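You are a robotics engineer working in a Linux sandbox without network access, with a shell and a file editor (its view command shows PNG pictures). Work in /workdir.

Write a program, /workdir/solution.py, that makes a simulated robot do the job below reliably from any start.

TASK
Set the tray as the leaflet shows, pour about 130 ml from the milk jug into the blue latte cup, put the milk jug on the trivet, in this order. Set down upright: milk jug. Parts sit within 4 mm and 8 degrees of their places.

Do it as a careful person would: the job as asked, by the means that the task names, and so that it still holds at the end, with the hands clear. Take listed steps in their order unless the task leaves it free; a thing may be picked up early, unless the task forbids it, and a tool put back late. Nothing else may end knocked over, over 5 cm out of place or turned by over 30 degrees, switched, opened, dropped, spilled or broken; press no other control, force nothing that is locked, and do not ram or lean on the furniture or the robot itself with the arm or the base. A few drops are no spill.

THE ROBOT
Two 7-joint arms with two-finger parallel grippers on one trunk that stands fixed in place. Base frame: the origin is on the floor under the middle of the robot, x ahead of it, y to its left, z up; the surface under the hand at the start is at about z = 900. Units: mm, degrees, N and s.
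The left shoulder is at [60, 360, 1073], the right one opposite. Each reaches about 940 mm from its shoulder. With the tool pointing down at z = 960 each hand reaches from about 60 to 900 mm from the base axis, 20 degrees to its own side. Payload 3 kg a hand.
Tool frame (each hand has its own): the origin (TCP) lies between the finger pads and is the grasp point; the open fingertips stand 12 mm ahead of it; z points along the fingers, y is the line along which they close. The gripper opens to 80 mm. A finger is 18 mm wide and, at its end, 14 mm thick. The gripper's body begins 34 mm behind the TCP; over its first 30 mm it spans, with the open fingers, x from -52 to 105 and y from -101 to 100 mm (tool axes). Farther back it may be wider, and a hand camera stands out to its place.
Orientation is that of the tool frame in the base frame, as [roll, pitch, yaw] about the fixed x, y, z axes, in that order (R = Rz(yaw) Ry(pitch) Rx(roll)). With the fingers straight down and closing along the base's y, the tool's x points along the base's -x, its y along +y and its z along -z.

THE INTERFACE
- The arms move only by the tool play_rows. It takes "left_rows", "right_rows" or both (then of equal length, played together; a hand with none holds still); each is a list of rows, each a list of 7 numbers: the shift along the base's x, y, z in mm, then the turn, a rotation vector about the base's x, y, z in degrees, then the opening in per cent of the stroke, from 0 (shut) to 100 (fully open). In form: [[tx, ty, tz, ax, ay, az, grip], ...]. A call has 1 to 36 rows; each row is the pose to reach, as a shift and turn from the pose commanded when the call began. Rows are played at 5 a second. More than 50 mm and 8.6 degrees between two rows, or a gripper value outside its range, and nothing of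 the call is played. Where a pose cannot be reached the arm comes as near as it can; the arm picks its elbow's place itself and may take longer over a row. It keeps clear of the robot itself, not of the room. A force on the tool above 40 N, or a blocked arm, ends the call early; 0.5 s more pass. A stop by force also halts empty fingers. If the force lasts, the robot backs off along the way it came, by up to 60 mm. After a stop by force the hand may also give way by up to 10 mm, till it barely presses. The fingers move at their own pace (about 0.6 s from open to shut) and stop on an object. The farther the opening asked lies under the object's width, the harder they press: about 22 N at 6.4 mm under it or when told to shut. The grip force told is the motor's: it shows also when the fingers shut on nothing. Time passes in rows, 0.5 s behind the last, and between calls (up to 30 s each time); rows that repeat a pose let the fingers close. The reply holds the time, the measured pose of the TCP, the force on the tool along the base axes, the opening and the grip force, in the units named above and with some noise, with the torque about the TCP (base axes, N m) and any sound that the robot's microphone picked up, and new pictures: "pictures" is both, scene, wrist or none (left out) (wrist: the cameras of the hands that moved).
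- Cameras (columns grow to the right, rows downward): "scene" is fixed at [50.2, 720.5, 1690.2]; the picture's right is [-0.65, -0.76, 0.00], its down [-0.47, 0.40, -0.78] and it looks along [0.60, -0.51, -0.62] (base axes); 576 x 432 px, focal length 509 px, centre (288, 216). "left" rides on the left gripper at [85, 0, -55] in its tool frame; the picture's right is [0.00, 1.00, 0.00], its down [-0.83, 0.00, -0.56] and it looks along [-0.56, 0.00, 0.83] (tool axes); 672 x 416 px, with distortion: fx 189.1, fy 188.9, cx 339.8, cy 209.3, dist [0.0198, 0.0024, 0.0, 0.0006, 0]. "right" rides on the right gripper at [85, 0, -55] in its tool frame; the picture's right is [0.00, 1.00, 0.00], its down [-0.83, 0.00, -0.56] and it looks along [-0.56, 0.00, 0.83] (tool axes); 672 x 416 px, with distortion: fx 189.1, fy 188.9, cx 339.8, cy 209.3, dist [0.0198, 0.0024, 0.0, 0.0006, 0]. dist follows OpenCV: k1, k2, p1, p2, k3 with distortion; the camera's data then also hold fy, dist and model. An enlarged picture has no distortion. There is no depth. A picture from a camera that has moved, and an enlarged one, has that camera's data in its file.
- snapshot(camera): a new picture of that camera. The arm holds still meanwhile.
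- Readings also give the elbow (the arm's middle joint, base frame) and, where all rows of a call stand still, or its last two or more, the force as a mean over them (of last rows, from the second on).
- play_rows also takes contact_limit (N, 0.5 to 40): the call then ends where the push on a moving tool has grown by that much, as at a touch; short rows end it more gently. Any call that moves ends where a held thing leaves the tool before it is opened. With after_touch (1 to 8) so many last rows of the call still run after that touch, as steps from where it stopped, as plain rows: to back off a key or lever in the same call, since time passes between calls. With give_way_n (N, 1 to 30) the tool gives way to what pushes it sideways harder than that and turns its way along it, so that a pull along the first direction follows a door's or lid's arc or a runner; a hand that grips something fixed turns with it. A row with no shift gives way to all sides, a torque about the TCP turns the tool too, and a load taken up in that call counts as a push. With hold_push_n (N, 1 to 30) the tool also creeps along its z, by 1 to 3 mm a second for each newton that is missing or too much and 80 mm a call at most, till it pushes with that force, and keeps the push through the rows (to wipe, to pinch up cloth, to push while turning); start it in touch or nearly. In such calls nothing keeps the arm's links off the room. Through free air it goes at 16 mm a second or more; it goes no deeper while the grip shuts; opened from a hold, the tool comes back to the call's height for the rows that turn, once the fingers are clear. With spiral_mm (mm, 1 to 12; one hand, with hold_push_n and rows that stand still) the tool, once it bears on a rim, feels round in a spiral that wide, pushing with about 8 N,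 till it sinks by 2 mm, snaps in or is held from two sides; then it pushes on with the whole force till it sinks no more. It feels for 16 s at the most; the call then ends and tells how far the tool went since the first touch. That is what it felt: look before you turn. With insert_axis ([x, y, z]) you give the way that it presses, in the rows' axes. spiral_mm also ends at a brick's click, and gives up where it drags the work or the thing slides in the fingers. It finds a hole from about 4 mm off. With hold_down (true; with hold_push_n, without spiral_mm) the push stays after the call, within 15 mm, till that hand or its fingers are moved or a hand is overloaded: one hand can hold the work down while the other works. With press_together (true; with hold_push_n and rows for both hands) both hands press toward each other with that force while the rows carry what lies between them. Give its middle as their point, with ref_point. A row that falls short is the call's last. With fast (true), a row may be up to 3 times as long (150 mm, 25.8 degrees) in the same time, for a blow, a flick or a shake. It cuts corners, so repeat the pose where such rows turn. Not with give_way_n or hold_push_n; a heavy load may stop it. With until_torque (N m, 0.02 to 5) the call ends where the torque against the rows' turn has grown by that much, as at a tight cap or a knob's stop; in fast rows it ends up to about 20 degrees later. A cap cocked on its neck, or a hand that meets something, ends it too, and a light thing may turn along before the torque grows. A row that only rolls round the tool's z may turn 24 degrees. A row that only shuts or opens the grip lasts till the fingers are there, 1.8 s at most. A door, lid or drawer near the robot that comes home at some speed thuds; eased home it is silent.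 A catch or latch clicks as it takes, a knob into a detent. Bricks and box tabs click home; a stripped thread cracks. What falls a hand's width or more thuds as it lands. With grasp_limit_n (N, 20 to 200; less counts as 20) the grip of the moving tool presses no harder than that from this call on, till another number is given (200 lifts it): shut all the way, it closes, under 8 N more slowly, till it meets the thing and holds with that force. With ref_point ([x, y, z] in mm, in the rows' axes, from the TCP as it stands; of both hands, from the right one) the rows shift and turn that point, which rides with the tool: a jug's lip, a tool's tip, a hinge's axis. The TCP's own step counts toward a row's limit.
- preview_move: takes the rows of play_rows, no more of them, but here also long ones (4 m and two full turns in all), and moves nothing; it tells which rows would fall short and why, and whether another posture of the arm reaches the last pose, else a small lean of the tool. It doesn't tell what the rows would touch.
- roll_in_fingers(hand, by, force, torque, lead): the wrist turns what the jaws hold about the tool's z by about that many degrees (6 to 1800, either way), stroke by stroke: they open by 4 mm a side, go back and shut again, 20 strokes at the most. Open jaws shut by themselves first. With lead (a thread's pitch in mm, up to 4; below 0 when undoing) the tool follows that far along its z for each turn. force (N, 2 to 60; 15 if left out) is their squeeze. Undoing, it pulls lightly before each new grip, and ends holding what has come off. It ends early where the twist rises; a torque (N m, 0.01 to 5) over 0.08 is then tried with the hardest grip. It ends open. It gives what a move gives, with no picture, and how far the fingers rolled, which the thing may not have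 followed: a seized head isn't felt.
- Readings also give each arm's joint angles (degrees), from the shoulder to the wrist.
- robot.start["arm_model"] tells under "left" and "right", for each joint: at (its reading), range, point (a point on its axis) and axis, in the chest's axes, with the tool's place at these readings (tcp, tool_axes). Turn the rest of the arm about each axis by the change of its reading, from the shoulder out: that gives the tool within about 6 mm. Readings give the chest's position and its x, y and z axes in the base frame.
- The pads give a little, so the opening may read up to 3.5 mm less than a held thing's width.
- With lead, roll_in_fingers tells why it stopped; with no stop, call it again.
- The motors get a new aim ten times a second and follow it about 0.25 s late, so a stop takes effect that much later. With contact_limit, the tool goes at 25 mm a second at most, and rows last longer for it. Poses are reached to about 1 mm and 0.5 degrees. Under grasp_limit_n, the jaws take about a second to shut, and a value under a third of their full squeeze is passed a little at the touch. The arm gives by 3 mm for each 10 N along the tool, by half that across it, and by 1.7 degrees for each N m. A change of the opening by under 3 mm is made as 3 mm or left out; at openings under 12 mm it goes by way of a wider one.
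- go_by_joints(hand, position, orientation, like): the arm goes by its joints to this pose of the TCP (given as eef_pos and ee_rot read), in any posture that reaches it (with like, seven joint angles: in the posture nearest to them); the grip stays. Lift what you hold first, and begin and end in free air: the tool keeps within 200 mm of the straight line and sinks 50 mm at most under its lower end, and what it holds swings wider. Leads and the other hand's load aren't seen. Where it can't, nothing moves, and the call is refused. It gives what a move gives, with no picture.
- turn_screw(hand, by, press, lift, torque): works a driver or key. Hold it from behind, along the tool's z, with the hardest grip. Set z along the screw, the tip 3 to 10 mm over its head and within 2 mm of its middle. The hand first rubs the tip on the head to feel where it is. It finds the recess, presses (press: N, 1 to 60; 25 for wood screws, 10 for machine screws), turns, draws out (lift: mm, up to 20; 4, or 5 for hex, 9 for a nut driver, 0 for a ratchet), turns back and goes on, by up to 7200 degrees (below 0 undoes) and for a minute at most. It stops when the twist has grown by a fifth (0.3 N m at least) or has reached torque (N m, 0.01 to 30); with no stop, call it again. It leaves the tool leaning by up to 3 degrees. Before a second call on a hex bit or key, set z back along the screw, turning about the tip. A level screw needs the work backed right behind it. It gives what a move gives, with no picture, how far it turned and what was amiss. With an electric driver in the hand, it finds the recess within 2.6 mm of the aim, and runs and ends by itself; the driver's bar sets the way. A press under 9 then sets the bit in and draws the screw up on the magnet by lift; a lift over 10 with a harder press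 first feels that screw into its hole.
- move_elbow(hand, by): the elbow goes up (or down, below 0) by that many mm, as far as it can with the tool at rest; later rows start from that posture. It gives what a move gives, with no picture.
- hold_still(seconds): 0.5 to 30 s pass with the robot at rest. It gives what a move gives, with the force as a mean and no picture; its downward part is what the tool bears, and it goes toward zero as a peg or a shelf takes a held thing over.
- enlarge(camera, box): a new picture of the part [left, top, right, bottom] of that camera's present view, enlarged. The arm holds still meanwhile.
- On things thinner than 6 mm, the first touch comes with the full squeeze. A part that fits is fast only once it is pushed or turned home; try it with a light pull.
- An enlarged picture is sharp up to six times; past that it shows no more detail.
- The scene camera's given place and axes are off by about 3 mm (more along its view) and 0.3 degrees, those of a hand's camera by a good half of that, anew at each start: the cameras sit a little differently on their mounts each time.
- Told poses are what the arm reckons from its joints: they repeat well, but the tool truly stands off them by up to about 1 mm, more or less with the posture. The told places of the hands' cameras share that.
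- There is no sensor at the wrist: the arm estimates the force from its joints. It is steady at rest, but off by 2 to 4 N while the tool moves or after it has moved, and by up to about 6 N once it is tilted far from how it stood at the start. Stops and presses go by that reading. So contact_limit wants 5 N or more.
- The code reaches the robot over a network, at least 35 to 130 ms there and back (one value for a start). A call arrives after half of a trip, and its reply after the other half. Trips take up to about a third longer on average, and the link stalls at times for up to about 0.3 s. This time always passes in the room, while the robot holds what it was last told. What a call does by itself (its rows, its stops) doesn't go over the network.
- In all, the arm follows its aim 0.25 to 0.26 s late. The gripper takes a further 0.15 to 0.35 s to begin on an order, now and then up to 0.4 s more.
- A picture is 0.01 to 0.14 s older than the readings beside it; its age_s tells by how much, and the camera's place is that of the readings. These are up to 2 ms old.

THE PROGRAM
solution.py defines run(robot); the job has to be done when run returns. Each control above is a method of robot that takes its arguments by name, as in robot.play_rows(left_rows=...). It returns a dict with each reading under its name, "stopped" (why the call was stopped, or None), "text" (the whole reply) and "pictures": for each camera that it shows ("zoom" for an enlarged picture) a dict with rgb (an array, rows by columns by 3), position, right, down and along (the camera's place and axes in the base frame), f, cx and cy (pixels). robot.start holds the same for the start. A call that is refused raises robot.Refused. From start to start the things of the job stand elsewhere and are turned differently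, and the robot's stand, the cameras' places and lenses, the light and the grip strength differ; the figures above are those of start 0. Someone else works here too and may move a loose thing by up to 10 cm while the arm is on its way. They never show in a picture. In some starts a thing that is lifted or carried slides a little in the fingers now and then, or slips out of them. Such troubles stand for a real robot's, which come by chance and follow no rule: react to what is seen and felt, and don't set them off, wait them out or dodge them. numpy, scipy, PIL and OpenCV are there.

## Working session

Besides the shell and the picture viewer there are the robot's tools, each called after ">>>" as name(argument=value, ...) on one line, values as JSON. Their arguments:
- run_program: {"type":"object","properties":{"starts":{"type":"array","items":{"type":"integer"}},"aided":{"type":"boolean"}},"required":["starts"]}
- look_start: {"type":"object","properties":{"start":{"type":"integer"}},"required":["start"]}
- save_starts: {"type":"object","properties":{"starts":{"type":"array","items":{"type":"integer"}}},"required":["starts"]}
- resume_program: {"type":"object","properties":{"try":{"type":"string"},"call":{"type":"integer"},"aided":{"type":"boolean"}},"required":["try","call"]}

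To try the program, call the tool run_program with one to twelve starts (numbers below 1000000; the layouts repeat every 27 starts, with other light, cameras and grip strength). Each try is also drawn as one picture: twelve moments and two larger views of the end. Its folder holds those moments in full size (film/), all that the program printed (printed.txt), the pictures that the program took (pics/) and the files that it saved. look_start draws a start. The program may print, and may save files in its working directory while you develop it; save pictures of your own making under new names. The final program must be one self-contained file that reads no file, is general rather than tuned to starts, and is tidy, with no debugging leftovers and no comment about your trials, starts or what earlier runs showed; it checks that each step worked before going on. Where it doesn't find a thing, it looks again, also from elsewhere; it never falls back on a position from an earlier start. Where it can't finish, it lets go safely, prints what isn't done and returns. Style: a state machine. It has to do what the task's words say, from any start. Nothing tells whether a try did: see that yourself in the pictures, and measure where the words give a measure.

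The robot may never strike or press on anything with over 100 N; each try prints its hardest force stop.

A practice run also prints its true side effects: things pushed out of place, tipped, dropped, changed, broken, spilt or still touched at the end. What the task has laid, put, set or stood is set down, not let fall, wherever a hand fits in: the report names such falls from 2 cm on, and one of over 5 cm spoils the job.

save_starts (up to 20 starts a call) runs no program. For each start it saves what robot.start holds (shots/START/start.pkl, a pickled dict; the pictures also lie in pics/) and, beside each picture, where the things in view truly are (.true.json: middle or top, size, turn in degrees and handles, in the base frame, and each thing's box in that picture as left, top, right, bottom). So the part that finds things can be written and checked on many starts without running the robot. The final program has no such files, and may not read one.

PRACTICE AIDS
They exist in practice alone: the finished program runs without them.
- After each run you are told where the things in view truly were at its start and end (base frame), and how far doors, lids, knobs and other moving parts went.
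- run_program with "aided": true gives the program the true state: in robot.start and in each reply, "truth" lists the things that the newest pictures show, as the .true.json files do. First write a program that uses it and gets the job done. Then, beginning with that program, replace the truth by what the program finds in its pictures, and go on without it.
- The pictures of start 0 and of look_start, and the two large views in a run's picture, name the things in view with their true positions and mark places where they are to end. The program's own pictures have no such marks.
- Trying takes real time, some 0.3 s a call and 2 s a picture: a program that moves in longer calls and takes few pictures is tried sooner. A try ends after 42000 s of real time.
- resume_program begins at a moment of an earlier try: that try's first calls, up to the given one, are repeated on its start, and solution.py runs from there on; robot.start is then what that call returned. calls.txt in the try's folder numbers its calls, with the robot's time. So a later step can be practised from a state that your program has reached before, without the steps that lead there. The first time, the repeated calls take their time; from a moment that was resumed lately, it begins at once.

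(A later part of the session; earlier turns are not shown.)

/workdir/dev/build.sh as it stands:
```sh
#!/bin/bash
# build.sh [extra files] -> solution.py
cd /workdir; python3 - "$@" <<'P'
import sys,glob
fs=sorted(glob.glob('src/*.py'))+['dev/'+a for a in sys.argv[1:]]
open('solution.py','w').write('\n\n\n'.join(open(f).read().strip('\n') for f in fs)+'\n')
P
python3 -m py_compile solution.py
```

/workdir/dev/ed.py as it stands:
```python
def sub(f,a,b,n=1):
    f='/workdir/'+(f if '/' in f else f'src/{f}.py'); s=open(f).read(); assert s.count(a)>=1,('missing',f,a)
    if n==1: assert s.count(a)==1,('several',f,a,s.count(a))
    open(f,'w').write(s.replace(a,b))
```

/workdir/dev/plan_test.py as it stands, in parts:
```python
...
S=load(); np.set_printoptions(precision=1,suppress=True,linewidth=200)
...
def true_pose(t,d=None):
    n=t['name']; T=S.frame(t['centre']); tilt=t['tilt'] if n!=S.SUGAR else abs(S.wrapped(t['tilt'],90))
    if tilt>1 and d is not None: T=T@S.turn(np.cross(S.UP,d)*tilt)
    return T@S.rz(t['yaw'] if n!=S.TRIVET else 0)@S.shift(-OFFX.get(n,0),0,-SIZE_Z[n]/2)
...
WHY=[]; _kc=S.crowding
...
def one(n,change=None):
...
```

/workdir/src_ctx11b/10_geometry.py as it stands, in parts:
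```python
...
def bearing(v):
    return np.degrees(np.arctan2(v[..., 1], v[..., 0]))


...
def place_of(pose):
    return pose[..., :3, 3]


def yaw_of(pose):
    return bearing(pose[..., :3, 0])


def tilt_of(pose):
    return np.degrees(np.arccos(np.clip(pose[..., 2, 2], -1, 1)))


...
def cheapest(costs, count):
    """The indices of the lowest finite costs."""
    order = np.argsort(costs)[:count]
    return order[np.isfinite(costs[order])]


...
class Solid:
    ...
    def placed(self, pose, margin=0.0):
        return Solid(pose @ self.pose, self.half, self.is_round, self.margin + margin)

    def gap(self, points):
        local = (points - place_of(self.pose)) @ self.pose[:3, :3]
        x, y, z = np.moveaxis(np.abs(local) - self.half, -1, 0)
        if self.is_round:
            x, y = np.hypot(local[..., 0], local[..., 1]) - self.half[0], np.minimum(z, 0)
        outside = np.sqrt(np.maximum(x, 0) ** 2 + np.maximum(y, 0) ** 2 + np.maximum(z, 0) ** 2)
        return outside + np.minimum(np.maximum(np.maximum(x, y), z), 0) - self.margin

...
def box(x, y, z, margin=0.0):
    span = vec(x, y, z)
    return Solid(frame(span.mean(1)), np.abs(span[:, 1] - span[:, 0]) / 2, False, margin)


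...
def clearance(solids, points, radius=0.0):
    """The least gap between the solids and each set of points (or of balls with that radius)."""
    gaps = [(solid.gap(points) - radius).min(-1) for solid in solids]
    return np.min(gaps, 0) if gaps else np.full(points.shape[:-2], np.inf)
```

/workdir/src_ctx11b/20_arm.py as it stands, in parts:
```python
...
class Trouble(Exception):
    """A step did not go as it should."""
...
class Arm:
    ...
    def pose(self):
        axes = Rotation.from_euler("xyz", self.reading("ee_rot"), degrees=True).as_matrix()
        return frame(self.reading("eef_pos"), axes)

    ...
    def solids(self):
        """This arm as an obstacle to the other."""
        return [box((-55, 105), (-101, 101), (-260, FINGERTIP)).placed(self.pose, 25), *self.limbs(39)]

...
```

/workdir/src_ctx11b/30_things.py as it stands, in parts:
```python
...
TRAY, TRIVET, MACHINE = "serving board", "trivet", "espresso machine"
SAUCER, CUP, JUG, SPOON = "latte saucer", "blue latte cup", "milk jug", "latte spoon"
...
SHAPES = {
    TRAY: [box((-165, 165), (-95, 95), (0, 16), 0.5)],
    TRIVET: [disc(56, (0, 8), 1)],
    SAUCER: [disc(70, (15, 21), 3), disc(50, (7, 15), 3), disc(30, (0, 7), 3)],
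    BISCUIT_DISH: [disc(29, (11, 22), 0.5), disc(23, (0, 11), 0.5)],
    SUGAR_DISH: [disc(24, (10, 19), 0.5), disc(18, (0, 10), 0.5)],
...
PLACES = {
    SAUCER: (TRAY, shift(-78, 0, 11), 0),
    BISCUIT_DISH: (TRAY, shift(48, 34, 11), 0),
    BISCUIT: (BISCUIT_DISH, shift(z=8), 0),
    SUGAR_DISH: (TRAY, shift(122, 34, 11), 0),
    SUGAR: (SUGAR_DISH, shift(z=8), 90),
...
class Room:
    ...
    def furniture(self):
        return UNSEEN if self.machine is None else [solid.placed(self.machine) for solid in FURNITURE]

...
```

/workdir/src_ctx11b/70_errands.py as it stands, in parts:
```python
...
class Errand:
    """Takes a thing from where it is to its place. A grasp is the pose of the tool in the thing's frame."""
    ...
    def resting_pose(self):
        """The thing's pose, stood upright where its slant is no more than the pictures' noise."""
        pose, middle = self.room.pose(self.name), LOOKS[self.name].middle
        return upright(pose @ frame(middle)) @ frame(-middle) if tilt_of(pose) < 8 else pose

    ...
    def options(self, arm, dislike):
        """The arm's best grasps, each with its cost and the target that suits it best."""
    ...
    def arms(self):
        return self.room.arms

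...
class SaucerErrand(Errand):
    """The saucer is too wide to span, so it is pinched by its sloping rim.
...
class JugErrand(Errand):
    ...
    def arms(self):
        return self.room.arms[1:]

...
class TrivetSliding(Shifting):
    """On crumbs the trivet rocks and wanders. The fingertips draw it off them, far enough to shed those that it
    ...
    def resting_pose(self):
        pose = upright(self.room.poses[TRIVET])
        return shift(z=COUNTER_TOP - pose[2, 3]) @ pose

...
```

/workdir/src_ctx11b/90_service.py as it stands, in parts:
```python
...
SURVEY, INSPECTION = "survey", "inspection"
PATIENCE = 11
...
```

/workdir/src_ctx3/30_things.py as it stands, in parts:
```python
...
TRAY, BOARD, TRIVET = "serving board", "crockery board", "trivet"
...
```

```bash
cd /workdir/dev && python3 - <<'P'
from ed import sub
sub('90_service','SURVEY, INSPECTION = "survey", "inspection"','SURVEY, CLEARING, INSPECTION = "survey", "clearing", "inspection"')
sub('90_service','dict.fromkeys([SURVEY, INSPECTION, TRIVET, *PLACES], 0)','dict.fromkeys([SURVEY, CLEARING, INSPECTION, TRIVET, *PLACES], 0)')
sub('90_service','''        """The first step that is neither done nor given up. The tray is inspected before the pour and at the end."""
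        self.errand = None
        steps = [SURVEY, *[name for name in PLACES if name != JUG], TRIVET, JUG]''','''        """The first step that is neither done nor given up.

        The trivet is seen to at once and again before it is needed; the tray is inspected before the pour and after.
        """
        self.errand = None
        steps = [SURVEY, CLEARING, *[name for name in PLACES if name != JUG], TRIVET, JUG]''')
sub('90_service','''            return {SURVEY: self.survey, TRIVET: self.look_for_crumbs, INSPECTION: self.inspect}[self.step]''','''            return {SURVEY: self.survey, INSPECTION: self.inspect}.get(self.step, self.look_for_crumbs)''')
sub('90_service','''            self.done.add(TRIVET)
            return self.choose_step''','''            self.done.add(self.step)
            return self.choose_step''')
sub('90_service','''                self.lost.append(self.step)
                raise Trouble(f"there is no way to take the {self.step}")''','''                self.lost.append(self.errand.name)
                raise Trouble(f"there is no way to take the {self.errand.name}")''')
sub('90_service','''raise Trouble(f"the {self.step} doesn't sit right")''','''raise Trouble(f"the {self.errand.name} doesn't sit right")''')
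P
cd /workdir; bash dev/build.sh; cat > tmp/tv.py <<'P'
import sys; sys.path.insert(0,'/workdir/dev')
from plan_test import *
import plan_test
class Stop(Exception): pass
def chk(s):
    ends=S.place_of(s.resting_pose())+(s.BACK)*s.way+8*S.UP
    sol=s.room.solids([S.TRIVET])[1:]
    gaps={n:min(x.placed(s.room.pose(n)).gap(ends[None]).min() for x in S.SHAPES[n])-56 for n in s.room.poses if n!=S.TRIVET}
    n=min(gaps,key=gaps.get)
    T=s.arm.link.robot.T; B=true_pose(T[BOARD]) if BOARD in T else None
    bg=S.box((-155,155),(-120,120),(0,19)).placed(B).gap(ends[None])[0]-56 if B is not None else -99
    print(s.arm.side,'way %.0f away %.0f out %.0f'%(S.bearing(s.way),S.bearing(s.away),s.out),'nearest',n,'%.0f'%gaps[n],'furn %.0f'%(S.clearance(s.room.furniture(),ends[None])-56),'board %.0f'%bg,'tilt %.0f'%S.tilt_of(s.arm.pose@S.EMPTY),'slack',s.slack); raise Stop
S.TrivetSliding.check=chk
def ap(s): print('no crumbs'); raise Stop
S.SaucerErrand.plan=lambda s,k: ap(s)
for n in sys.argv[1:]:
    try: one(int(n))
    except Stop: pass
P
export OMP_NUM_THREADS=1 OPENBLAS_NUM_THREADS=1; (python3 tmp/tv.py $(seq 0 13) > tmp/o1 2>&1 & python3 tmp/tv.py $(seq 14 26) > tmp/o2 2>&1; wait); cat tmp/o1 tmp/o2 | cut -c1-160
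```

```text
0 right way 83 away 71 out 76 nearest milk jug 70 furn 14 board 101 tilt 30 slack 0.0
1 no crumbs
2 no crumbs
3 right way 113 away 113 out 76 nearest milk jug 37 furn 89 board -99 tilt 0 slack 0.0
4 right way 88 away 64 out 76 nearest milk jug 77 furn 12 board -99 tilt 15 slack 0.0
5 left way 64 away 64 out 76 nearest milk jug 106 furn -21 board 128 tilt 30 slack 0.0
6 right way 74 away 74 out 76 nearest milk jug 75 furn 7 board -99 tilt 42 slack 0.0
7 right way 106 away 106 out 76 nearest milk jug 29 furn 58 board 22 tilt 0 slack 0.0
8 no crumbs
9 right way 69 away 69 out 76 nearest milk jug 105 furn 7 board -99 tilt 15 slack 0.0
10 right way 103 away 103 out 76 nearest milk jug 48 furn 73 board 50 tilt 30 slack 0.0
11 right way 72 away 72 out 76 nearest milk jug 84 furn 4 board -99 tilt 0 slack 0.0
12 right way 110 away 110 out 76 nearest milk jug 42 furn 76 board 14 tilt 30 slack 0.0
13 left way 72 away 60 out 76 nearest latte saucer 87 furn 3 board -99 tilt 30 slack 0.0
14 left way 75 away 75 out 76 nearest milk jug 78 furn 14 board 96 tilt 42 slack 0.0
15 right way 89 away 65 out 76 nearest milk jug 74 furn 13 board 105 tilt 42 slack 0.0
16 left way 71 away 95 out 76 nearest milk jug 74 furn 35 board -99 tilt 30 slack 0.0
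17 no crumbs
18 right way 89 away 53 out 76 nearest milk jug 88 furn 13 board -99 tilt 30 slack 0.0
19 right way 98 away 98 out 76 nearest milk jug 44 furn 59 board -99 tilt 0 slack 0.0
20 right way 84 away 60 out 76 nearest milk jug 93 furn 16 board 88 tilt 30 slack 0.0
21 right way 74 away 74 out 76 nearest milk jug 92 furn 17 board 116 tilt 15 slack 0.0
22 right way 94 away 94 out 76 nearest latte saucer 46 furn 61 board -99 tilt 0 slack 0.0
23 right way 86 away 74 out 76 nearest milk jug 68 furn 27 board 115 tilt 42 slack 0.0
24 no crumbs
25 right way 82 away 58 out 76 nearest milk jug 96 furn 10 board -99 tilt 30 slack 0.0
26 right way 104 away 80 out 76 nearest milk jug 38 furn 49 board 52 tilt 42 slack 0.0
```

```bash
cd /workdir; export OMP_NUM_THREADS=1 OPENBLAS_NUM_THREADS=1; cat > tmp/tv2.py <<'P'
import sys; sys.path.insert(0,'/workdir/dev')
from plan_test import *
import plan_test
plan_test.V=2
class Stop(Exception): pass
op=S.Errand.plan
def pl(s,k):
    if not isinstance(s,S.TrivetSliding): raise Stop
    o=[(a.side,len(s.options(a,s.dislike))) for a in s.arms()]
    WHY.clear(); r=op(s,k); print('way %.0f'%S.bearing(s.way),o,r,WHY[:2],S.place_of(s.resting_pose()),S.place_of(s.room.machine),S.place_of(s.room.pose(S.JUG)),S.yaw_of(s.room.pose(S.JUG))); return r
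S.Errand.plan=pl
for n in sys.argv[1:]:
    try: one(int(n))
    except Stop: pass
P
python3 tmp/tv2.py 5 13 11| cut -c1-260
```

```text
5 way 88 [('left', 0), ('right', 0)] False [] [908.   8. 900.] [902. 374. 900.] [769.2 193.9 900. ] -118.00000000000001
way 100 [('left', 0), ('right', 0)] False [] [908.   8. 900.] [902. 374. 900.] [769.2 193.9 900. ] -118.00000000000001
way 76 [('left', 0), ('right', 0)] False [] [908.   8. 900.] [902. 374. 900.] [769.2 193.9 900. ] -118.00000000000001
way 112 [('left', 0), ('right', 0)] False [] [908.   8. 900.] [902. 374. 900.] [769.2 193.9 900. ] -118.00000000000001
way 64 [('left', 1), ('right', 0)] True [] [908.   8. 900.] [902. 374. 900.] [769.2 193.9 900. ] -118.00000000000001
13 way 72 [('left', 4), ('right', 8)] True ['r0.0 solid [1043.  281. 1180.] [209. 135. 280.] ends 42 115 min -4@12', 'r0.0 solid [1043.  281. 1180.] [209. 135. 280.] ends 42 115 min -4@12'] [845. -76. 900.] [852. 324. 900.] [719.2 143.9 900. ] -118.00000000000
11 way 72 [('left', 0), ('right', 12)] True [] [ 794. -143.  900.] [802. 224. 900.] [669.2  43.9 900. ] -118.00000000000001
```

```bash
cd /workdir; ls -d runs/*start5 runs/*start32; grep -n -E "trivet|crumbs|machine" runs/027_start32/dev.txt | cut -c1-170 | head -30; tail -5 runs/027_start32/printed.txt | cut -c1-300
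```

```text
runs/013_start5
runs/017_start5
runs/018_start5
runs/027_start32
runs/031_start32
5: 20   26.5   machine True [902.7 375.7 899.1] [902.0, 374.0, 1192.0]
13: 50   90.4   #41 spot trivet True 0.70* | 0.65* err [-1.2 -0.2 -0.6] tilt 0.3/0 cpu 1.0
116:232  376.4 look_for_crumbs trivet
117:236  393.2   #110 track trivet lr True 0.61/0.33/0.62/0.34 moved 0.8 err [-1.4 -0.1 -1.4] tilt 0.1/0 
118:238  393.2   crumbs None
180:335  521.0   #161 track trivet r None  moved 0.0 err [-1.4 -0.1 -1.4] tilt 0.1/0 
181:337  525.9   #162 track trivet l True 0.56/0.13/0.57/0.13 moved 1.3 err [-2.1  1.2 -1.4] tilt 2.2/0 
185:344  534.2   #164 track trivet l True 0.60/0.17/0.62/0.18 moved 0.4 err [-2.   1.  -1.7] tilt 2.8/0 
197:367  565.7   #183 track trivet lr True 0.55/0.16/0.56/0.16 moved 1.5 err [-1.1 -0.3 -2.2] tilt 0.5/0 
Done, with 132 ml of milk.
```

```bash
cd /workdir/dev && python3 - <<'P'
from ed import sub
sub('70_errands','''        """Tries the ways that lead from the crumbs, first those with room for the trivet and not out of reach."""''','''        """Tries the ways that lead from the crumbs and have room for the trivet, first those not out of reach."""''')
sub('70_errands','''        for self.way in ways[np.argsort(np.abs(turns) + 2 * lack + 30 * np.maximum(ways[:, 0], 0))[:6]]:''','''        costs = np.abs(turns) + np.where(lack < 8, 2 * lack, np.inf) + 30 * np.maximum(ways[:, 0], 0)
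        for self.way in ways[cheapest(costs, 6)]:''')
sub('90_service','''        errand, worn_out = self.errand, self.setbacks[self.step] >= PATIENCE
''','''        errand = self.errand
        worn_out = self.setbacks[self.step] >= (PATIENCE // 3 if self.step in (CLEARING, TRIVET) else PATIENCE)
''')
P
cd /workdir; sed -n 1,278p src/50_fit.py
```

```text
# ---------------------------------------------------------------- fitting shapes to pictures

TOP, SIDE, INSIDE = (0, 1), (1, 0), (-1, 0)
CHANCE = 0.28   # the share of edges that any picture bears out

# A pose; the share of the edges in sight that the pictures bear out; and how far all its edges outdo chance.
Match = namedtuple("Match", "pose share evidence")


def edge(corners, z=0.0, faces=(TOP, SIDE), spacing=3.0, weight=1.0):
    """Points on a line through the corners, each with its direction, its two faces and its weight.

    A face is given by how far it looks out (to the right of the line) and up. An edge shows where one of its
    faces is turned to the eye.
    """
    corners = vec(corners)
    if corners.shape[1] == 2:
        corners = np.column_stack([corners, np.full(len(corners), z)])
    way = np.concatenate([[0], np.cumsum(length(np.diff(corners, axis=0)))])
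    count = max(2, round(way[-1] / spacing))
    stops = (np.arange(count) + 0.5) * way[-1] / count
    before, points, after = [np.stack([np.interp(stops + d, way, c) for c in corners.T], -1) for d in (-0.3, 0, 0.3)]
    along = unit(after - before)
    out = unit(np.cross(along, UP))
    normals = [np.broadcast_to(f if len(f) == 3 else f[0] * out + f[1] * UP, out.shape) for f in (faces[0], faces[-1])]
    return np.column_stack([points, along, *normals, np.full(count, weight)])


def oval(x, y=None, middle=(0, 0), span=(0, 360)):
    angle = np.radians(np.linspace(*span, 145))
    return middle + np.stack([x * np.cos(angle), (y or x) * np.sin(angle)], -1)


def oblong(x, y, radius=0.0, middle=(0, 0)):
    arcs = [oval(radius, middle=vec(sx * (x - radius), sy * (y - radius)) + middle, span=(90 * i, 90 * i + 90))
            for i, (sx, sy) in enumerate(((1, 1), (-1, 1), (-1, -1), (1, -1)))]
    return np.concatenate(arcs + [arcs[0][:1]])


class Look:
    """How a thing shows in pictures.

    It is fitted by its edges, or by the outline of a smooth bulk. It is first spotted by a round patch
    (x, z and radius) of some tint: ranges of lightness, redness and blueness, as logarithms against the counter.
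    A thing too faint for that has its ways to lie listed, and is tried in each of them everywhere.
    """

    def __init__(self, edges=(), bulk=None, patch=(0, 0, 0), tint=None, spins=(0,), lean=0, lies=None):
        self.edges = np.concatenate(edges) if edges else None
        self.bulk, self.tint, self.spins, self.lean, self.lies = bulk, tint, spins, lean, lies
        self.patch, self.radius = vec(patch[0], 0, patch[1]), patch[2]
        points = bulk if bulk is not None else self.edges[:, :3]
        self.middle = vec(0, 0, np.mean(points[:, 2]))
        self.size = length(points - self.middle).max()
        self.enough = 0.2 if self.size < 100 else 0.07
        self.least_weight = 0.55 * self.edges[:, -1].sum() if edges else 0.0
        self.freedom = vec(100, 100, 6 if self.size < 100 else 0.5, lean / 2 + 0.3, lean / 2 + 0.3, 30)

    def seen_from(self, poses, eye):
        """For each pose the edge points, their directions and their weights (none where hidden), in the room."""
        eyes = (eye - place_of(poses))[:, None] @ poses[:, :3, :3]
        if self.bulk is not None:
            ray = unit(eyes - self.middle)
            first = unit(np.cross(ray, (0.6, 0.8, 0)))
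            circle = oval(1.0)[:-1:4]
            outward = circle[:, :1] * first + circle[:, 1:] * np.cross(ray, first)
            points = self.bulk[np.argmax(outward @ self.bulk.T, -1)]
            along, weights = np.cross(ray, outward), np.ones(points.shape[:2])
        else:
            points, along, one, other, weights = np.split(self.edges, (3, 6, 9, 12), 1)
            rays = unit(eyes - points)
            facing = np.maximum((rays * one).sum(-1), (rays * other).sum(-1))
            weights = weights[:, 0] * np.clip(8 * facing, 0, 1)
        return apply(poses, points), along @ np.swapaxes(poses[:, :3, :3], 1, 2), weights

    def in_sight(self, pose, view, solids):
        """Whether a view would show enough of its edges."""
        points, _, weights = self.seen_from(pose[None], view.eye)
        return (weights * view.shows(points, solids)).sum() > self.enough * weights.sum()

    def likeness(self, colours):
        """How well each colour goes with the tint, from 0 to 1."""
        red, green, blue = np.moveaxis(np.log(colours + 0.025), -1, 0)
        tints = np.stack([(red + green + blue) / 3, red - green, blue - green], -1)
        low, high = vec(self.tint).T
        return np.exp(-0.5 * length((tints - np.clip(tints, low, high)) / (0.25, 0.05, 0.07)) ** 2)

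    def tinted(self, poses, views, solids=()):
        """For each pose, how much of the patch has the right tint."""
        spread = np.concatenate([oval(part * self.radius)[:-1:18] for part in (0.3, 0.55, 0.75)])
        points = apply(poses, self.patch + np.column_stack([spread, np.zeros(len(spread))]))
        seen = np.array([view.shows(points, solids) for view in views])
        alike = np.array([self.likeness(view.sample(view.project(points), 1.4)) for view in views])
        return (seen * alike).sum((0, 2)) / np.maximum(seen.sum((0, 2)), 4)


def summits(merit, width, count):
    """The rows and the columns of the highest peaks."""
    peaks = np.argwhere((merit >= cv2.dilate(merit, np.ones((width, width)))) & (merit > 0.15 * merit.max() + 0.002))
    return tuple(peaks[np.argsort(-merit[tuple(peaks.T)])[:count]].T)


def spots(look, views, middle, half):
    """The likeliest places of a thing's patch on a level square: well tinted, with edges all round."""
    step = look.radius / 5
    line = step * np.arange(-int(half / step) - 7, int(half / step) + 8)
    points = middle + np.stack([*np.meshgrid(line, line), np.zeros((len(line),) * 2)], -1)
    total, seen = np.zeros((2, len(line), len(line)))
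    for view in views:
        colours = view.sample(view.project(points), 0.4 * step * np.median(view.scale(points)))
        shown = view.shows(points).astype(np.float32)
        down, across = np.gradient(np.log(colours + 0.1), axis=(0, 1))
        ringed = 0.0
        for x, y in oval(1.0)[:-1:12]:
            change = length(x * across + y * down) ** 2
            clear = cv2.dilate(change / (change + 0.07 ** 2), np.ones((3, 3)))
            ringed += np.roll(clear, (-round(5 * y), -round(5 * x)), (0, 1)) / 12
        cover = cv2.blur(shown, (9, 9)) ** 2
        total += cover * ringed ** 2 * np.sqrt(cv2.blur(look.likeness(colours) * shown, (7, 7)) + 1e-6)
        seen += cover
    return points[7:-7, 7:-7][summits(blurred(total / np.maximum(seen, 1), 1.0)[7:-7, 7:-7], 7, 8)]


def glance(look, poses, view, shifts=np.zeros((1, 2))):
    """How well the picture's grain follows the thing's edges, for each shift in pixels and each pose."""
    points, along, weights = [part[:, ::3] for part in look.seen_from(poses, view.eye)]
    pixels = view.project(points)
    x, y = np.moveaxis(unit(view.project(points + 0.1 * along) - pixels), -1, 0)
    doubled = np.stack([x * x - y * y, 2 * x * y], -1) * (weights / weights.sum(1, keepdims=True))[..., None]
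    found = view.sample(np.float32(shifts[:, None, None]) + np.float32(pixels), view.scale(points).mean(), grain)
    return np.einsum("spek,pek->sp", found, np.float32(doubled))


def sweep(look, views, middle, half):
    """The likeliest poses of a faint thing within the square, which is gone through block by block."""
    block, found = np.stack(grid(range(-30, 30, 3), range(-30, 30, 3), (0,)), -1), []
    for x, y in zip(*grid(*[np.arange(-half, half + 30, 60)] * 2)):
        poses = shift(middle[0] + x, middle[1] + y) @ look.lies
        centre = at(poses, *look.middle).mean(0)
        total, seen = np.zeros((len(block), len(poses))), np.zeros((len(block), 1))
        for view in views:
            shown = view.shows(centre + block)
            if shown.any():
                pixels = view.project(centre + block[shown])
                tinted = np.sqrt(look.likeness(view.sample(pixels, 3.0)))[:, None]
                total[shown] += tinted * glance(look, poses, view, pixels - view.project(centre))
                seen[shown] += 1
        merits = total / np.maximum(seen, 1.5)
        for i in np.ravel_multi_index(summits(merits.max(1).reshape(20, 20), 3, 4), (20, 20)):
            found.append((merits[i].max(), frame(block[i]) @ poses[np.argmax(merits[i])]))
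    return [pose for _, pose in sorted(found, key=lambda pair: -pair[0])[:14]]


def nearest_edges(view, pixels, normals, reach):
    """How far along each normal the picture has an edge, and how sure that is; the reach is in pixels."""
    step = max(reach / 2, 0.7)
    stops = step * np.arange(-7, 8, dtype=np.float32)
    pixels, normals = pixels[..., None, :].astype(np.float32), normals[..., None, :].astype(np.float32)
    colours = view.sample(pixels + normals * stops[:, None], 0.7 * step)
    change = (colours[..., 2:, :] - colours[..., :-2, :]) / (colours.mean(-2, keepdims=True) + 0.1)
    change = change + 1.5 * (change - change.mean(-1, keepdims=True))
    before, after = np.roll(change, 1, 1), np.roll(change, -1, 1)
    contrast = np.sqrt(squared((2 * change + before + after) / 4) / 3)
    clutter = np.minimum(squared(change - before), squared(change - after))[..., 1:-1] / 3
    left, middle, right = contrast[..., :-2], contrast[..., 1:-1], contrast[..., 2:]
    peaks = (middle >= left) & (middle > right)
    bend = np.maximum(4 * middle - 2 * left - 2 * right, 1e-6)
    offsets = stops[2:-2] + step * np.clip((right - left) / bend, -0.5, 0.5)
    clear = middle ** 2 / (middle ** 2 + 0.04 ** 2 + (0.3 * contrast.max(-1, keepdims=True)) ** 2 + 2 * clutter)
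    votes = peaks * clear * np.exp(-0.5 * (offsets / reach) ** 2)
    sharp = votes ** 2
    return (sharp * offsets).sum(-1) / (sharp.sum(-1) + 1e-9), votes.max(-1)


def fit(look, starts, views, reach, doubt, solids=(), drift=1.0, anchor=None):
    """Moves each start pose till the thing's edges lie on those in the views. Returns the matches, the best first.

    The reach (mm) is how far off a start may be, the doubt how freely it may shift (mm) and turn (degrees) away from
    the anchor, or else from itself. Each view may drift a little, as the cameras are not quite where they are told.
    """
    poses, count = np.array(starts), 6 + 3 * len(views)
    anchor = starts if anchor is None else anchor
    centres = at(poses, *look.middle)
    play = []
    for view in views:
        sideways = (0.3 + 0.002 * length(view.eye - centres.mean(0))) * view.scale(centres).mean()
        play += [sideways, sideways, 0.25 / look.size]
    stiffness = 1 / np.concatenate([doubt[:3], np.radians(doubt[3:]), drift * vec(play) + 1e-6]) ** 2
    drifts = np.zeros((len(poses), len(views), 3))
    for radius in np.concatenate([np.geomspace(reach, 0.5, int(3 * np.log2(reach / 0.5)) + 2), [0.5, 0.5]]):
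        centres = at(poses, *look.middle)
        moved = np.concatenate([centres - at(anchor, *look.middle), np.radians(turn_between(anchor, poses)),
                                drifts.reshape(len(poses), -1)], 1)
        matrix, pull = np.tile(np.diag(stiffness), (len(poses), 1, 1)), -stiffness * moved
        borne, shown, whole = np.zeros((3, len(poses)))
        for i, view in enumerate(views):
            points, along, weights = look.seen_from(poses, view.eye)
            whole += np.maximum(weights.sum(1), look.least_weight)
            weights = weights * view.shows(points, solids)
            pixels = view.project(points)
            normals = unit(view.project(points + 0.1 * along) - pixels)[..., ::-1] * (1, -1)
            spread = max(radius * np.median(view.scale(centres)), 1.2)
            outward = pixels - view.project(centres)[:, None]
            drifted = pixels + drifts[:, i, None, :2] + drifts[:, i, None, 2:] * outward
            offsets, sure = nearest_edges(view, drifted, normals, spread)
            deeper = -(normals * (pixels - view.middle)).sum(-1, keepdims=True) / view.focal
            slope = view.scale(points)[..., None] * np.concatenate([normals, deeper], -1) @ view.camera[:3, :3].T
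            rates = np.zeros(points.shape[:2] + (count,))
            rates[..., :3], rates[..., 3:6] = slope, np.cross(points - centres[:, None], slope)
            rates[..., 6 + 3 * i:8 + 3 * i], rates[..., 8 + 3 * i] = normals, (normals * outward).sum(-1)
            trusted = rates * (weights * sure * 40 / weights.shape[1] / spread ** 2)[..., None]
            matrix += np.swapaxes(trusted, 1, 2) @ rates
            pull += (trusted * offsets[..., None]).sum(1)
            borne, shown = borne + (weights * sure).sum(1), shown + weights.sum(1)
        change = np.linalg.solve(matrix, pull[..., None])[..., 0]
        poses = frame(change[:, :3]) @ about(centres, turn(np.degrees(change[:, 3:6]))) @ poses
        drifts += change[:, 6:].reshape(drifts.shape)
    shares = borne / np.maximum(shown, 1.75 * look.enough * whole + 1e-9)
    evidence = (borne - CHANCE * shown) / (whole + 1e-9)
    return [Match(poses[i], shares[i], evidence[i]) for i in np.argsort(-evidence)]


def jitter(pose, look, millimetres, degrees=0.0, count=12):
    """The pose, and others close to it."""
    noise = np.random.default_rng(0).normal(size=(count, 6)) * np.minimum(np.arange(count), 1)[:, None]
    centre = at(pose, *look.middle)
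    return frame(noise[:, :3] * millimetres) @ about(centre, turn(noise[:, 3:] * degrees)) @ pose


def sags(pose, look, pinch):
    """The poses that a thing takes as it slides out a little and swings down about the pinch."""
    outward = unit(at(pose, *look.middle) - pinch)
    return about(pinch, turn(np.outer(range(4, 50, 4), unit(np.cross(UP, outward))))) @ frame(3 * outward) @ pose


def best_fit(look, starts, views, reach, doubt, solids=(), drift=1.0, anchor=None):
    """The best match from these starts, polished."""
    rough = fit(look, starts, views, reach, doubt, solids, drift, anchor)[0].pose
    close = jitter(rough, look, np.minimum(doubt[:3] / 2, 1.3), np.minimum(doubt[3:] / 2, 1.5))
    return fit(look, close, views, 1.0, doubt, solids, drift, rough if anchor is None else anchor)[0]


def identify(look, starts, views, reach, solids):
    """The best fit of a thing that lies loose, and how much its edges and its tint speak for it."""
    pose, share, _ = best_fit(look, starts, views, reach, look.freedom, solids)
    if look.lies is not None and views:
        share *= np.clip(np.mean([glance(look, pose[None], view) for view in views]) / 0.27, 0, 1)
    return pose, share * min(1.0, 2.5 * look.tinted(pose[None], views, solids)[0])


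def leanings(angle, count):
    """Turns by that angle about level axes all round."""
    return turn(place_of(rz(np.linspace(0, 360, count, endpoint=False)) @ shift(x=angle)))


def search(look, views, middle, half):
    """Poses that the thing may have within the square, each with how well it shows."""
    if look.lies is not None:
        guesses = [jitter(pose, look, 1.5, 8) for pose in sweep(look, views, middle, half)]
    else:
        leans = np.concatenate([[frame()], leanings(look.lean, 6)])[:7 if look.lean else 1]
        turns = (leans[:, None] @ rz(vec(look.spins))).reshape(-1, 4, 4) @ frame(-look.patch)
        guesses = [frame(spot) @ turns for spot in spots(look, views, middle + look.patch * UP, half)]
    found = []
    for starts in guesses:
        showing = [view for view in views if view.shows(at(starts[0], *look.patch))]
        if showing:
            if look.lies is None:
                starts = fit(look, starts, showing, look.radius / 3, look.freedom)[0].pose @ rz(vec(look.spins))
            found.append(identify(look, starts, showing, look.radius / 10 + 1, ()))
    return found


def face_up(pose):
    """The pose of the sugar cube, taken from the face that it most nearly stands on."""
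    turns = frame(axes=Rotation.create_group("O").as_matrix())
    poses = pose @ shift(z=8) @ turns @ shift(z=-8)
    return poses[np.argmin(tilt_of(poses) + 0.01 * length(turn_between(pose, poses)))]
```

```bash
cd /workdir; cat src/55_looks.py src/40_views.py; cat dev/b2.py
```

```text
def dish_edges(rim, z, floor, foot):
    return [edge(oval(rim), z), edge(oval(rim - 2.5), z, (TOP, INSIDE), weight=0.5),
            edge(oval(floor), 8, [(-0.85, 0.53)], weight=0.6), edge(oval(foot), 0, [(0.85, -0.45)], weight=0.3)]


def recess_edges(corners):
    return [edge(corners, 16, [TOP], 6), edge(corners, 11, [INSIDE], 6, 0.5)]


def mirrored(corners):
    return np.concatenate([corners, vec(corners)[::-1] * (1, -1, 1)])


def level(corners, z):
    return np.column_stack([corners, np.full(len(corners), z)])


ALL_ROUND = range(0, 360, 15)
CUP_HANDLE = [(49, -13, 63), (54, -9.5, 62), (61, -7.5, 62), (72, -7, 61), (79, -6.8, 58)]
JUG_SPOUT = [(-28.6, 28.6, 109.6), (-36, 20.5, 110), (-42, 14.5, 110), (-50, 9, 109), (-56, 4, 108.5), (-57.5, 0, 108)]
# The lump stands on the counter, on the board or in its dish, or it leans on the board's edge.
LUMP_LIES = (np.concatenate([shift(z=vec(COUNTER_TOP, BOARD_TOP, BOARD_TOP + 8.5) + 8),
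                             shift(z=COUNTER_TOP + 12.5) @ leanings(28, 8)])[:, None]
             @ rz(np.arange(0, 90, 15)) @ shift(z=-8)).reshape(-1, 4, 4)
LOOKS = {
    MACHINE: Look([edge([(-21, -175), (-21, 86)], 63, spacing=8),
                   edge([(-57, -175), (-57, 86)], 8, [(-1, 0, 0)], 10, 0.7),
                   *[edge([(-52, y), (20, y)], 63, [TOP], 4) for y in (-178, 88.5)],
                   *[edge([(-38, y), (20, y)], 58, [TOP], 5, 0.6) for y in (-196, 106)],
                   *[edge([(-57, y, 12), (-57, y, 55)], faces=[(-1, 0, 0)], spacing=5) for y in (-178, 88.5)]]),
    TRAY: Look([edge(oblong(165, 95, 14), 16, spacing=10), edge(oblong(165, 95, 14), 0, [SIDE], 14, 0.5),
                *recess_edges(oval(31.5, middle=(-78, 0))), *recess_edges(oval(21.3, middle=(48, 34))),
                *recess_edges(oval(16.3, middle=(122, 34))), *recess_edges(oblong(64.7, 13.7, 13.7, (80, -52)))],
               patch=(70, 16, 95), tint=((-1.7, -0.6), (0.15, 0.42), (-0.28, 0)), spins=range(0, 360, 30)),
    TRIVET: Look([edge(oval(56), 7.7, spacing=6), edge(oval(55.6), 0, [SIDE], 6, 0.5),
                  edge(oval(50), 8, [TOP], 8, 0.5), edge(oval(48), 8, [TOP], 8, 0.5)],
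                 patch=(0, 8, 56), tint=((-1.3, -0.5), (0.2, 0.4), (-0.6, -0.25)), lean=3),
    SAUCER: Look([edge(oval(70), 21, spacing=6), edge(oval(67.5), 21, [TOP], 6)],
                 patch=(0, 21, 70), tint=((-0.8, 0.5), (-0.1, 0.08), (-0.08, 0.3)), lean=15),
    BISCUIT_DISH: Look(dish_edges(28.85, 21.7, 17.8, 19.2),
                       patch=(0, 17, 29), tint=((-2.3, -0.5), (-0.8, -0.17), (-0.35, 0.1)), lean=30),
    SUGAR_DISH: Look(dish_edges(23.8, 18.8, 14, 14.7),
                     patch=(0, 15, 24), tint=((-2.5, -0.5), (-0.7, 0), (0.3, 1.3)), lean=30),
    BISCUIT: Look(bulk=np.concatenate([level(oval(r), z) for r, z in (
                      (14.3, 0), (16.5, 2.6), (16.3, 7.8), (13.7, 13.5), (8, 17.5), (2, 19))]),
                  patch=(0, 8, 16), tint=((-1.4, -0.3), (0.18, 0.4), (-0.7, -0.32)), lean=30),
    SUGAR: Look([edge(oblong(7.83, 7.83), 15.85, spacing=2), edge(oblong(7.8, 7.8), 0.15, [SIDE], 2, 0.7),
                 *[edge([(7.8 * x, 7.8 * y, 0), (7.8 * x, 7.8 * y, 16)], faces=[(x, 0, 0), (0, y, 0)], spacing=2)
                   for x in (-1, 1) for y in (-1, 1)]],
                patch=(0, 12, 10), tint=((-1, 0.3), (-0.16, 0.07), (-0.08, 0.42)), spins=(0, 30, 60), lean=30,
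                lies=LUMP_LIES),
    SPOON: Look([edge(oval(16.7, 11.2, (-44, 0), (12, 348)), 6.5),
                 edge([(-10, 1.85), (-28, 1.85)], 6), edge([(-28, -1.85), (-10, -1.85)], 6),
                 edge(oblong(35, 4.9, 1, (25.3, 0)), 7.5, weight=0.6),
                 edge(oblong(35, 4.9, 1, (25.3, 0)), 0.5, [SIDE], weight=0.4)],
                patch=(-44, 6, 13), tint=((-1.5, 0.5), (-0.1, 0.1), (-0.1, 0.3)), spins=ALL_ROUND),
    CUP: Look([edge(oval(49.9, span=(18, 342)), 64, spacing=5), edge(oval(46), 64, (TOP, INSIDE), 5, 0.6),
               edge(CUP_HANDLE, spacing=2.5, weight=1.5), edge(mirrored(CUP_HANDLE)[5:], spacing=2.5, weight=1.5)],
              patch=(0, 64, 50), tint=((-3, -0.8), (-0.7, 0.3), (0.3, 1.5)), spins=ALL_ROUND),
    JUG: Look([edge(np.concatenate([level(oval(40.4, span=(-135, 135)), 109.6), mirrored(JUG_SPOUT)]), spacing=4),
               edge(oval(43), 0, [SIDE], 6, 0.5), edge([(45, -9), (72, -9)], 102.3), edge([(72, 9), (45, 9)], 102.3),
               *[edge([(74.7, y, 100), (74.7, y, 34)], faces=[(1, 0, 0), (0, y / 9, 0)], spacing=4) for y in (-9, 9)]],
              patch=(0, 109, 41), tint=((-1.2, 0.5), (-0.1, 0.15), (-0.15, 0.2)), spins=ALL_ROUND),
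}
OPEN_FINGERS = Look([edge(vec(line) * (1, side, 1), faces=[(1, 0, 0)], spacing=1) for side in (-1, 1) for line in (
    [(9.6, 40, 8.7), (9.6, 52.5, 8.7)], [(9.7, 48.8, -5.6), (9.7, 48.8, 7.9)], [(9.7, 53.7, -5.6), (9.7, 53.7, 7.9)],
    [(-6.7, 47.5, -6.7), (8.3, 47.5, -6.7)], [(-7.5, 39.5, -6.3), (-7.5, 46.5, -6.3)],
    [(9.9, 48.6, -8.1), (9.9, 55.6, -19.1)], [(9.9, 56.2, -8.1), (9.9, 61.6, -16.6)],
    [(-8.5, 48.2, -8.3), (-8.5, 54.2, -17.8)])])
# ---------------------------------------------------------------- pictures

def camera_pose(picture):
    return frame(picture["position"], vec(picture["right"], picture["down"], picture["along"]).T)


def blurred(image, size):
    return cv2.GaussianBlur(image, (0, 0), size)


def grain(image, size):
    """Which way edges run, however faint, as the cosine and sine of twice their angle. Stripes cancel out."""
    down, across = np.gradient(size * np.log(blurred(image, max(0.55 * size, 0.7)) + 0.1), axis=(0, 1))
    doubled = np.dstack([(down ** 2 - across ** 2).mean(-1), -2 * (down * across).mean(-1)])
    doubled /= length(doubled)[..., None] + 0.03 ** 2
    return blurred(doubled, size) - blurred(doubled, 4 * size)


class View:
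    """An enlarged picture from a hand's camera."""

    def __init__(self, picture, tool, opening, offset, white, blinds=()):
        self.rgb = np.asarray(picture["rgb"], np.float32) / np.float32(white)
        self.camera = frame(tool[:3, :3] @ offset) @ camera_pose(picture)
        self.eye = place_of(self.camera)
        self.focal, self.middle = picture["f"], vec(picture["cx"], picture["cy"]) - 0.5
        self.tool = tool
        self.blinds = [solid.placed(tool) for solid in finger_solids(opening)] + list(blinds)
        self.filtered = {}

    def project(self, points):
        local = (points - self.eye) @ self.camera[:3, :3]
        return self.middle + self.focal * local[..., :2] / np.maximum(local[..., 2:], 1)

    def scale(self, points):
        """Pixels to the millimetre at the points."""
        return self.focal / np.maximum((points - self.eye) @ self.camera[:3, 2], 1)

    def shows(self, points, solids=()):
        """Which of the points lie in the picture with nothing in front of them."""
        pixels = self.project(points)
        seen = ((pixels > 2) & (pixels < vec(self.rgb.shape[1::-1]) - 3)).all(-1)
        for solid in [*self.blinds, *solids]:
            seen &= ~solid.blocks(self.eye, points)
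        return seen

    def sample(self, pixels, size=1.0, lens=blurred):
        """The colours at the pixels, or what else a filter of that size makes of the picture."""
        size = 2 ** (round(2 * np.log2(max(size, 0.7))) / 2)
        if (lens, size) not in self.filtered:
            self.filtered[lens, size] = lens(self.rgb, size)
        count = pixels.size // 2
        where = np.resize(np.asarray(pixels, np.float32), (count // 1024 + 1, 1024, 2))
        found = cv2.remap(self.filtered[lens, size], where, None, cv2.INTER_LINEAR, borderMode=cv2.BORDER_REPLICATE)
        return found.reshape(-1, found.shape[-1])[:count].reshape(pixels.shape[:-1] + found.shape[-1:])


class Camera:
    """The camera on one hand."""

    def __init__(self, arm, picture):
        self.arm = arm
        self.mount = inverse(arm.pose) @ camera_pose(picture)
        self.focal, self.middle = picture["f"], vec(picture["cx"], picture["cy"])
        self.bulge = picture.get("dist", [0])[0]
        self.size = vec(np.shape(picture["rgb"])[1::-1])
        self.offset, self.white = np.zeros(3), np.ones(3)

    def pixels(self, points):
        local = apply(inverse(self.arm.pose @ self.mount), points)
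        slopes = local[:, :2] / np.maximum(local[:, 2:], 1)
        return self.middle + self.focal * slopes * (1 + self.bulge * length(slopes)[:, None] ** 2)

    def faces(self, points):
        pixels = self.pixels(points)
        return (pixels.max(0) > 0).all() and (pixels.min(0) < self.size).all()

    def view(self, points, blinds=()):
        """A new picture, enlarged so that the points just fit in."""
        pixels = self.pixels(points)
        low, high = np.clip(pixels.min(0), 0, self.size), np.clip(pixels.max(0), 0, self.size)
        half = self.size / 2 * np.clip(((high - low) / self.size).max(), 1 / 6, 1)
        centre = np.clip((low + high) / 2, half, self.size - half)
        corners = np.concatenate([centre - half, centre + half]).round().astype(int)
        picture = self.arm.link.call("enlarge", camera=self.arm.side, box=corners.tolist())["pictures"]["zoom"]
        return View(picture, self.arm.pose, self.arm.opening, self.offset, self.white, blinds)

    def calibrate(self, area, counter):
        """Takes the pale counter for white, and learns from the open fingers where the camera truly sits."""
        view = self.view(area)
        colours = view.sample(view.project(counter[view.shows(counter)]))
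        self.white = self.white * np.median(colours[colours.sum(1) > np.percentile(colours.sum(1), 55)], 0)
        view = self.view(apply(self.arm.pose, np.stack(grid((-12, 12), (-68, 68), (-12, 18)), -1)))
        view.blinds = []
        starts = view.tool @ shift(*grid(*[(-3, 0, 3)] * 3))
        fingers = fit(OPEN_FINGERS, starts, [view], 1.5, vec(4, 4, 4, 0.01, 0.01, 0.01), drift=0)[0]
        if fingers.share > 0.5:
            self.offset = self.offset - place_of(inverse(view.tool) @ fingers.pose)

    def eyes(self, eye, points, solids, blinds):
        """The best free places for the camera near the eye, and their costs: their distance and what is hidden."""
        inward = unit((self.arm.kinematics.points[0] - eye) * (1, 1, 0))
        back, aside, rise = grid((0, 70, 150, 230), (0, -100, 100), (0, 60, -110))
        eyes = eye + np.outer(back, inward) + np.outer(aside, np.cross(UP, inward)) + np.outer(rise, UP)
        core = points.mean(0) + np.stack(grid((-50, 0, 50), (-50, 0, 50), (20,)), -1)
        hidden = vec([np.any([solid.blocks(each, core) for solid in blinds], 0).mean() for each in eyes])
        costs = (back + 1.5 * np.abs(aside) + np.abs(rise) * np.where(rise < 0, 1.5, 1)) / 200 + 3 * hidden
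        best = cheapest(np.where(clearance(solids, eyes[:, None]) > 30, costs, np.inf), 10)
        return eyes[best], costs[best]

    def stands(self, eye, points, solids, blinds):
        """Free tool poses, the easiest first, with the camera near the eye and the points clear of the fingers."""
        eyes, costs = self.eyes(eye, points, solids, blinds)
        choices = np.array(grid(range(len(eyes)), range(0, 360, 30), range(0, 360, 60), (0, 15, 30)), int)
        which, spin, heading, tilt = choices[:, (choices[3] > 0) | (choices[2] == 0)]
        axes, eyes = hand_axes(heading, tilt, spin + heading), eyes[which]
        tools = frame(eyes) @ axes @ frame(-place_of(self.mount))
        rays = (points - eyes[:, None]) @ axes[:, :3, :3]
        ahead = np.degrees(np.arctan2(-rays[..., 0], rays[..., 2]))
        aside = np.degrees(np.arcsin(unit(rays)[..., 1]))
        outside = np.maximum(np.maximum(-8 - ahead, ahead - 45), np.abs(aside) - 45).max(1)
        cost = costs[which] + np.maximum(outside, -6) / 12 + tilt / 150
        best = np.argsort(cost)[:360]
        best = best[clearance(solids, apply(tools[best], hand_skin(FULL_OPENING))) > 8][:120]
        if len(best) == 0:
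            return []
        cost = cost[best] + self.arm.kinematics.rate(self.arm.joints, tools[best])[0]
        return [tools[best[i]] for i in np.argsort(cost) if np.isfinite(cost[i])]
# offline access to src/*.py and the y0 logs
import glob,sys,pickle,json,os
sys.path.insert(0,'/workdir/dev')
for f in sorted(glob.glob('/workdir/src/*.py')): exec(compile(open(f).read(),f,'exec'))
from logs import load,sheet
np.set_printoptions(precision=2,suppress=True,linewidth=200)
SIZE_Z={TRAY:16,TRIVET:8,SAUCER:21,BISCUIT_DISH:22,SUGAR_DISH:19,BISCUIT:19,SUGAR:16,SPOON:8,CUP:65,JUG:110}
OFFX={CUP:17.5,JUG:11.3}
NAME={'tray':TRAY,'trivet':TRIVET,'saucer':SAUCER,'green':BISCUIT_DISH,'blue':SUGAR_DISH,'biscuit':BISCUIT,'lump':SUGAR,'spoon':SPOON,'cup':CUP,'jug':JUG}
def things(e):
    tr=e.get('truth') or []
    return {t['name']:t for t in (tr['things'] if isinstance(tr,dict) else tr)}
def true_pose(t): return frame(t['centre'])@rz(t['yaw'])@shift(-OFFX.get(t['name'],0),0,-SIZE_Z[t['name']]/2)
def tool_of(e):
    s,h=e['state'],e['hand']
    return frame(s[h+'_eef_pos'],Rotation.from_euler('xyz',s[h+'_ee_rot'],degrees=True).as_matrix())
import types
_START=pickle.load(open('/workdir/shots/0/start.pkl','rb'))
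def other_blinds(e):
    link=types.SimpleNamespace(readings={**_START,**e['state']})
    return Arm(link,'left' if e['hand']=='right' else 'right').blinds()
def view_of(e):
    v=View(e['pic'],tool_of(e),e['state'][e['hand']+'_opening'],e['offset'],e['white'],other_blinds(e)); v.raw=e['pic']['rgb']; return v
def blinds_of(e,name):
    return [s.placed(P) for n,P in e['beliefs'].items() if n not in(name,PLACES.get(name,(None,))[0]) for s in SHAPES[n]]
def overlay(v,look,poses,size=440,solids=(),margin=1.15,around=None,gamma=0.65):
    poses=np.reshape(poses,(-1,4,4))
    u=v.project(look.seen_from(poses[:1],v.eye)[0][0] if around is None else around); lo,hi=u.min(0),u.max(0); c=(lo+hi)/2; k=size/max((hi-lo).max()*margin,20)
    M=np.array([[k,0,size/2-k*c[0]],[0,k,size/2-k*c[1]]]); im=cv2.warpAffine((255*(v.raw/255)**gamma).astype(np.uint8),M,(size,size),flags=cv2.INTER_CUBIC)
    for P,col in zip(poses,((255,0,0),(0,255,0),(255,255,0))):
        p,a,w=look.seen_from(P[None],v.eye); ok=(w[0]>0.05)&v.shows(p[0],solids); u=v.project(p[0])
        for q in u[ok]: cv2.circle(im,tuple(((M[:,:2]@q+M[:,2])*16).astype(int)),20,col,-1,cv2.LINE_AA,4)
    return im
```

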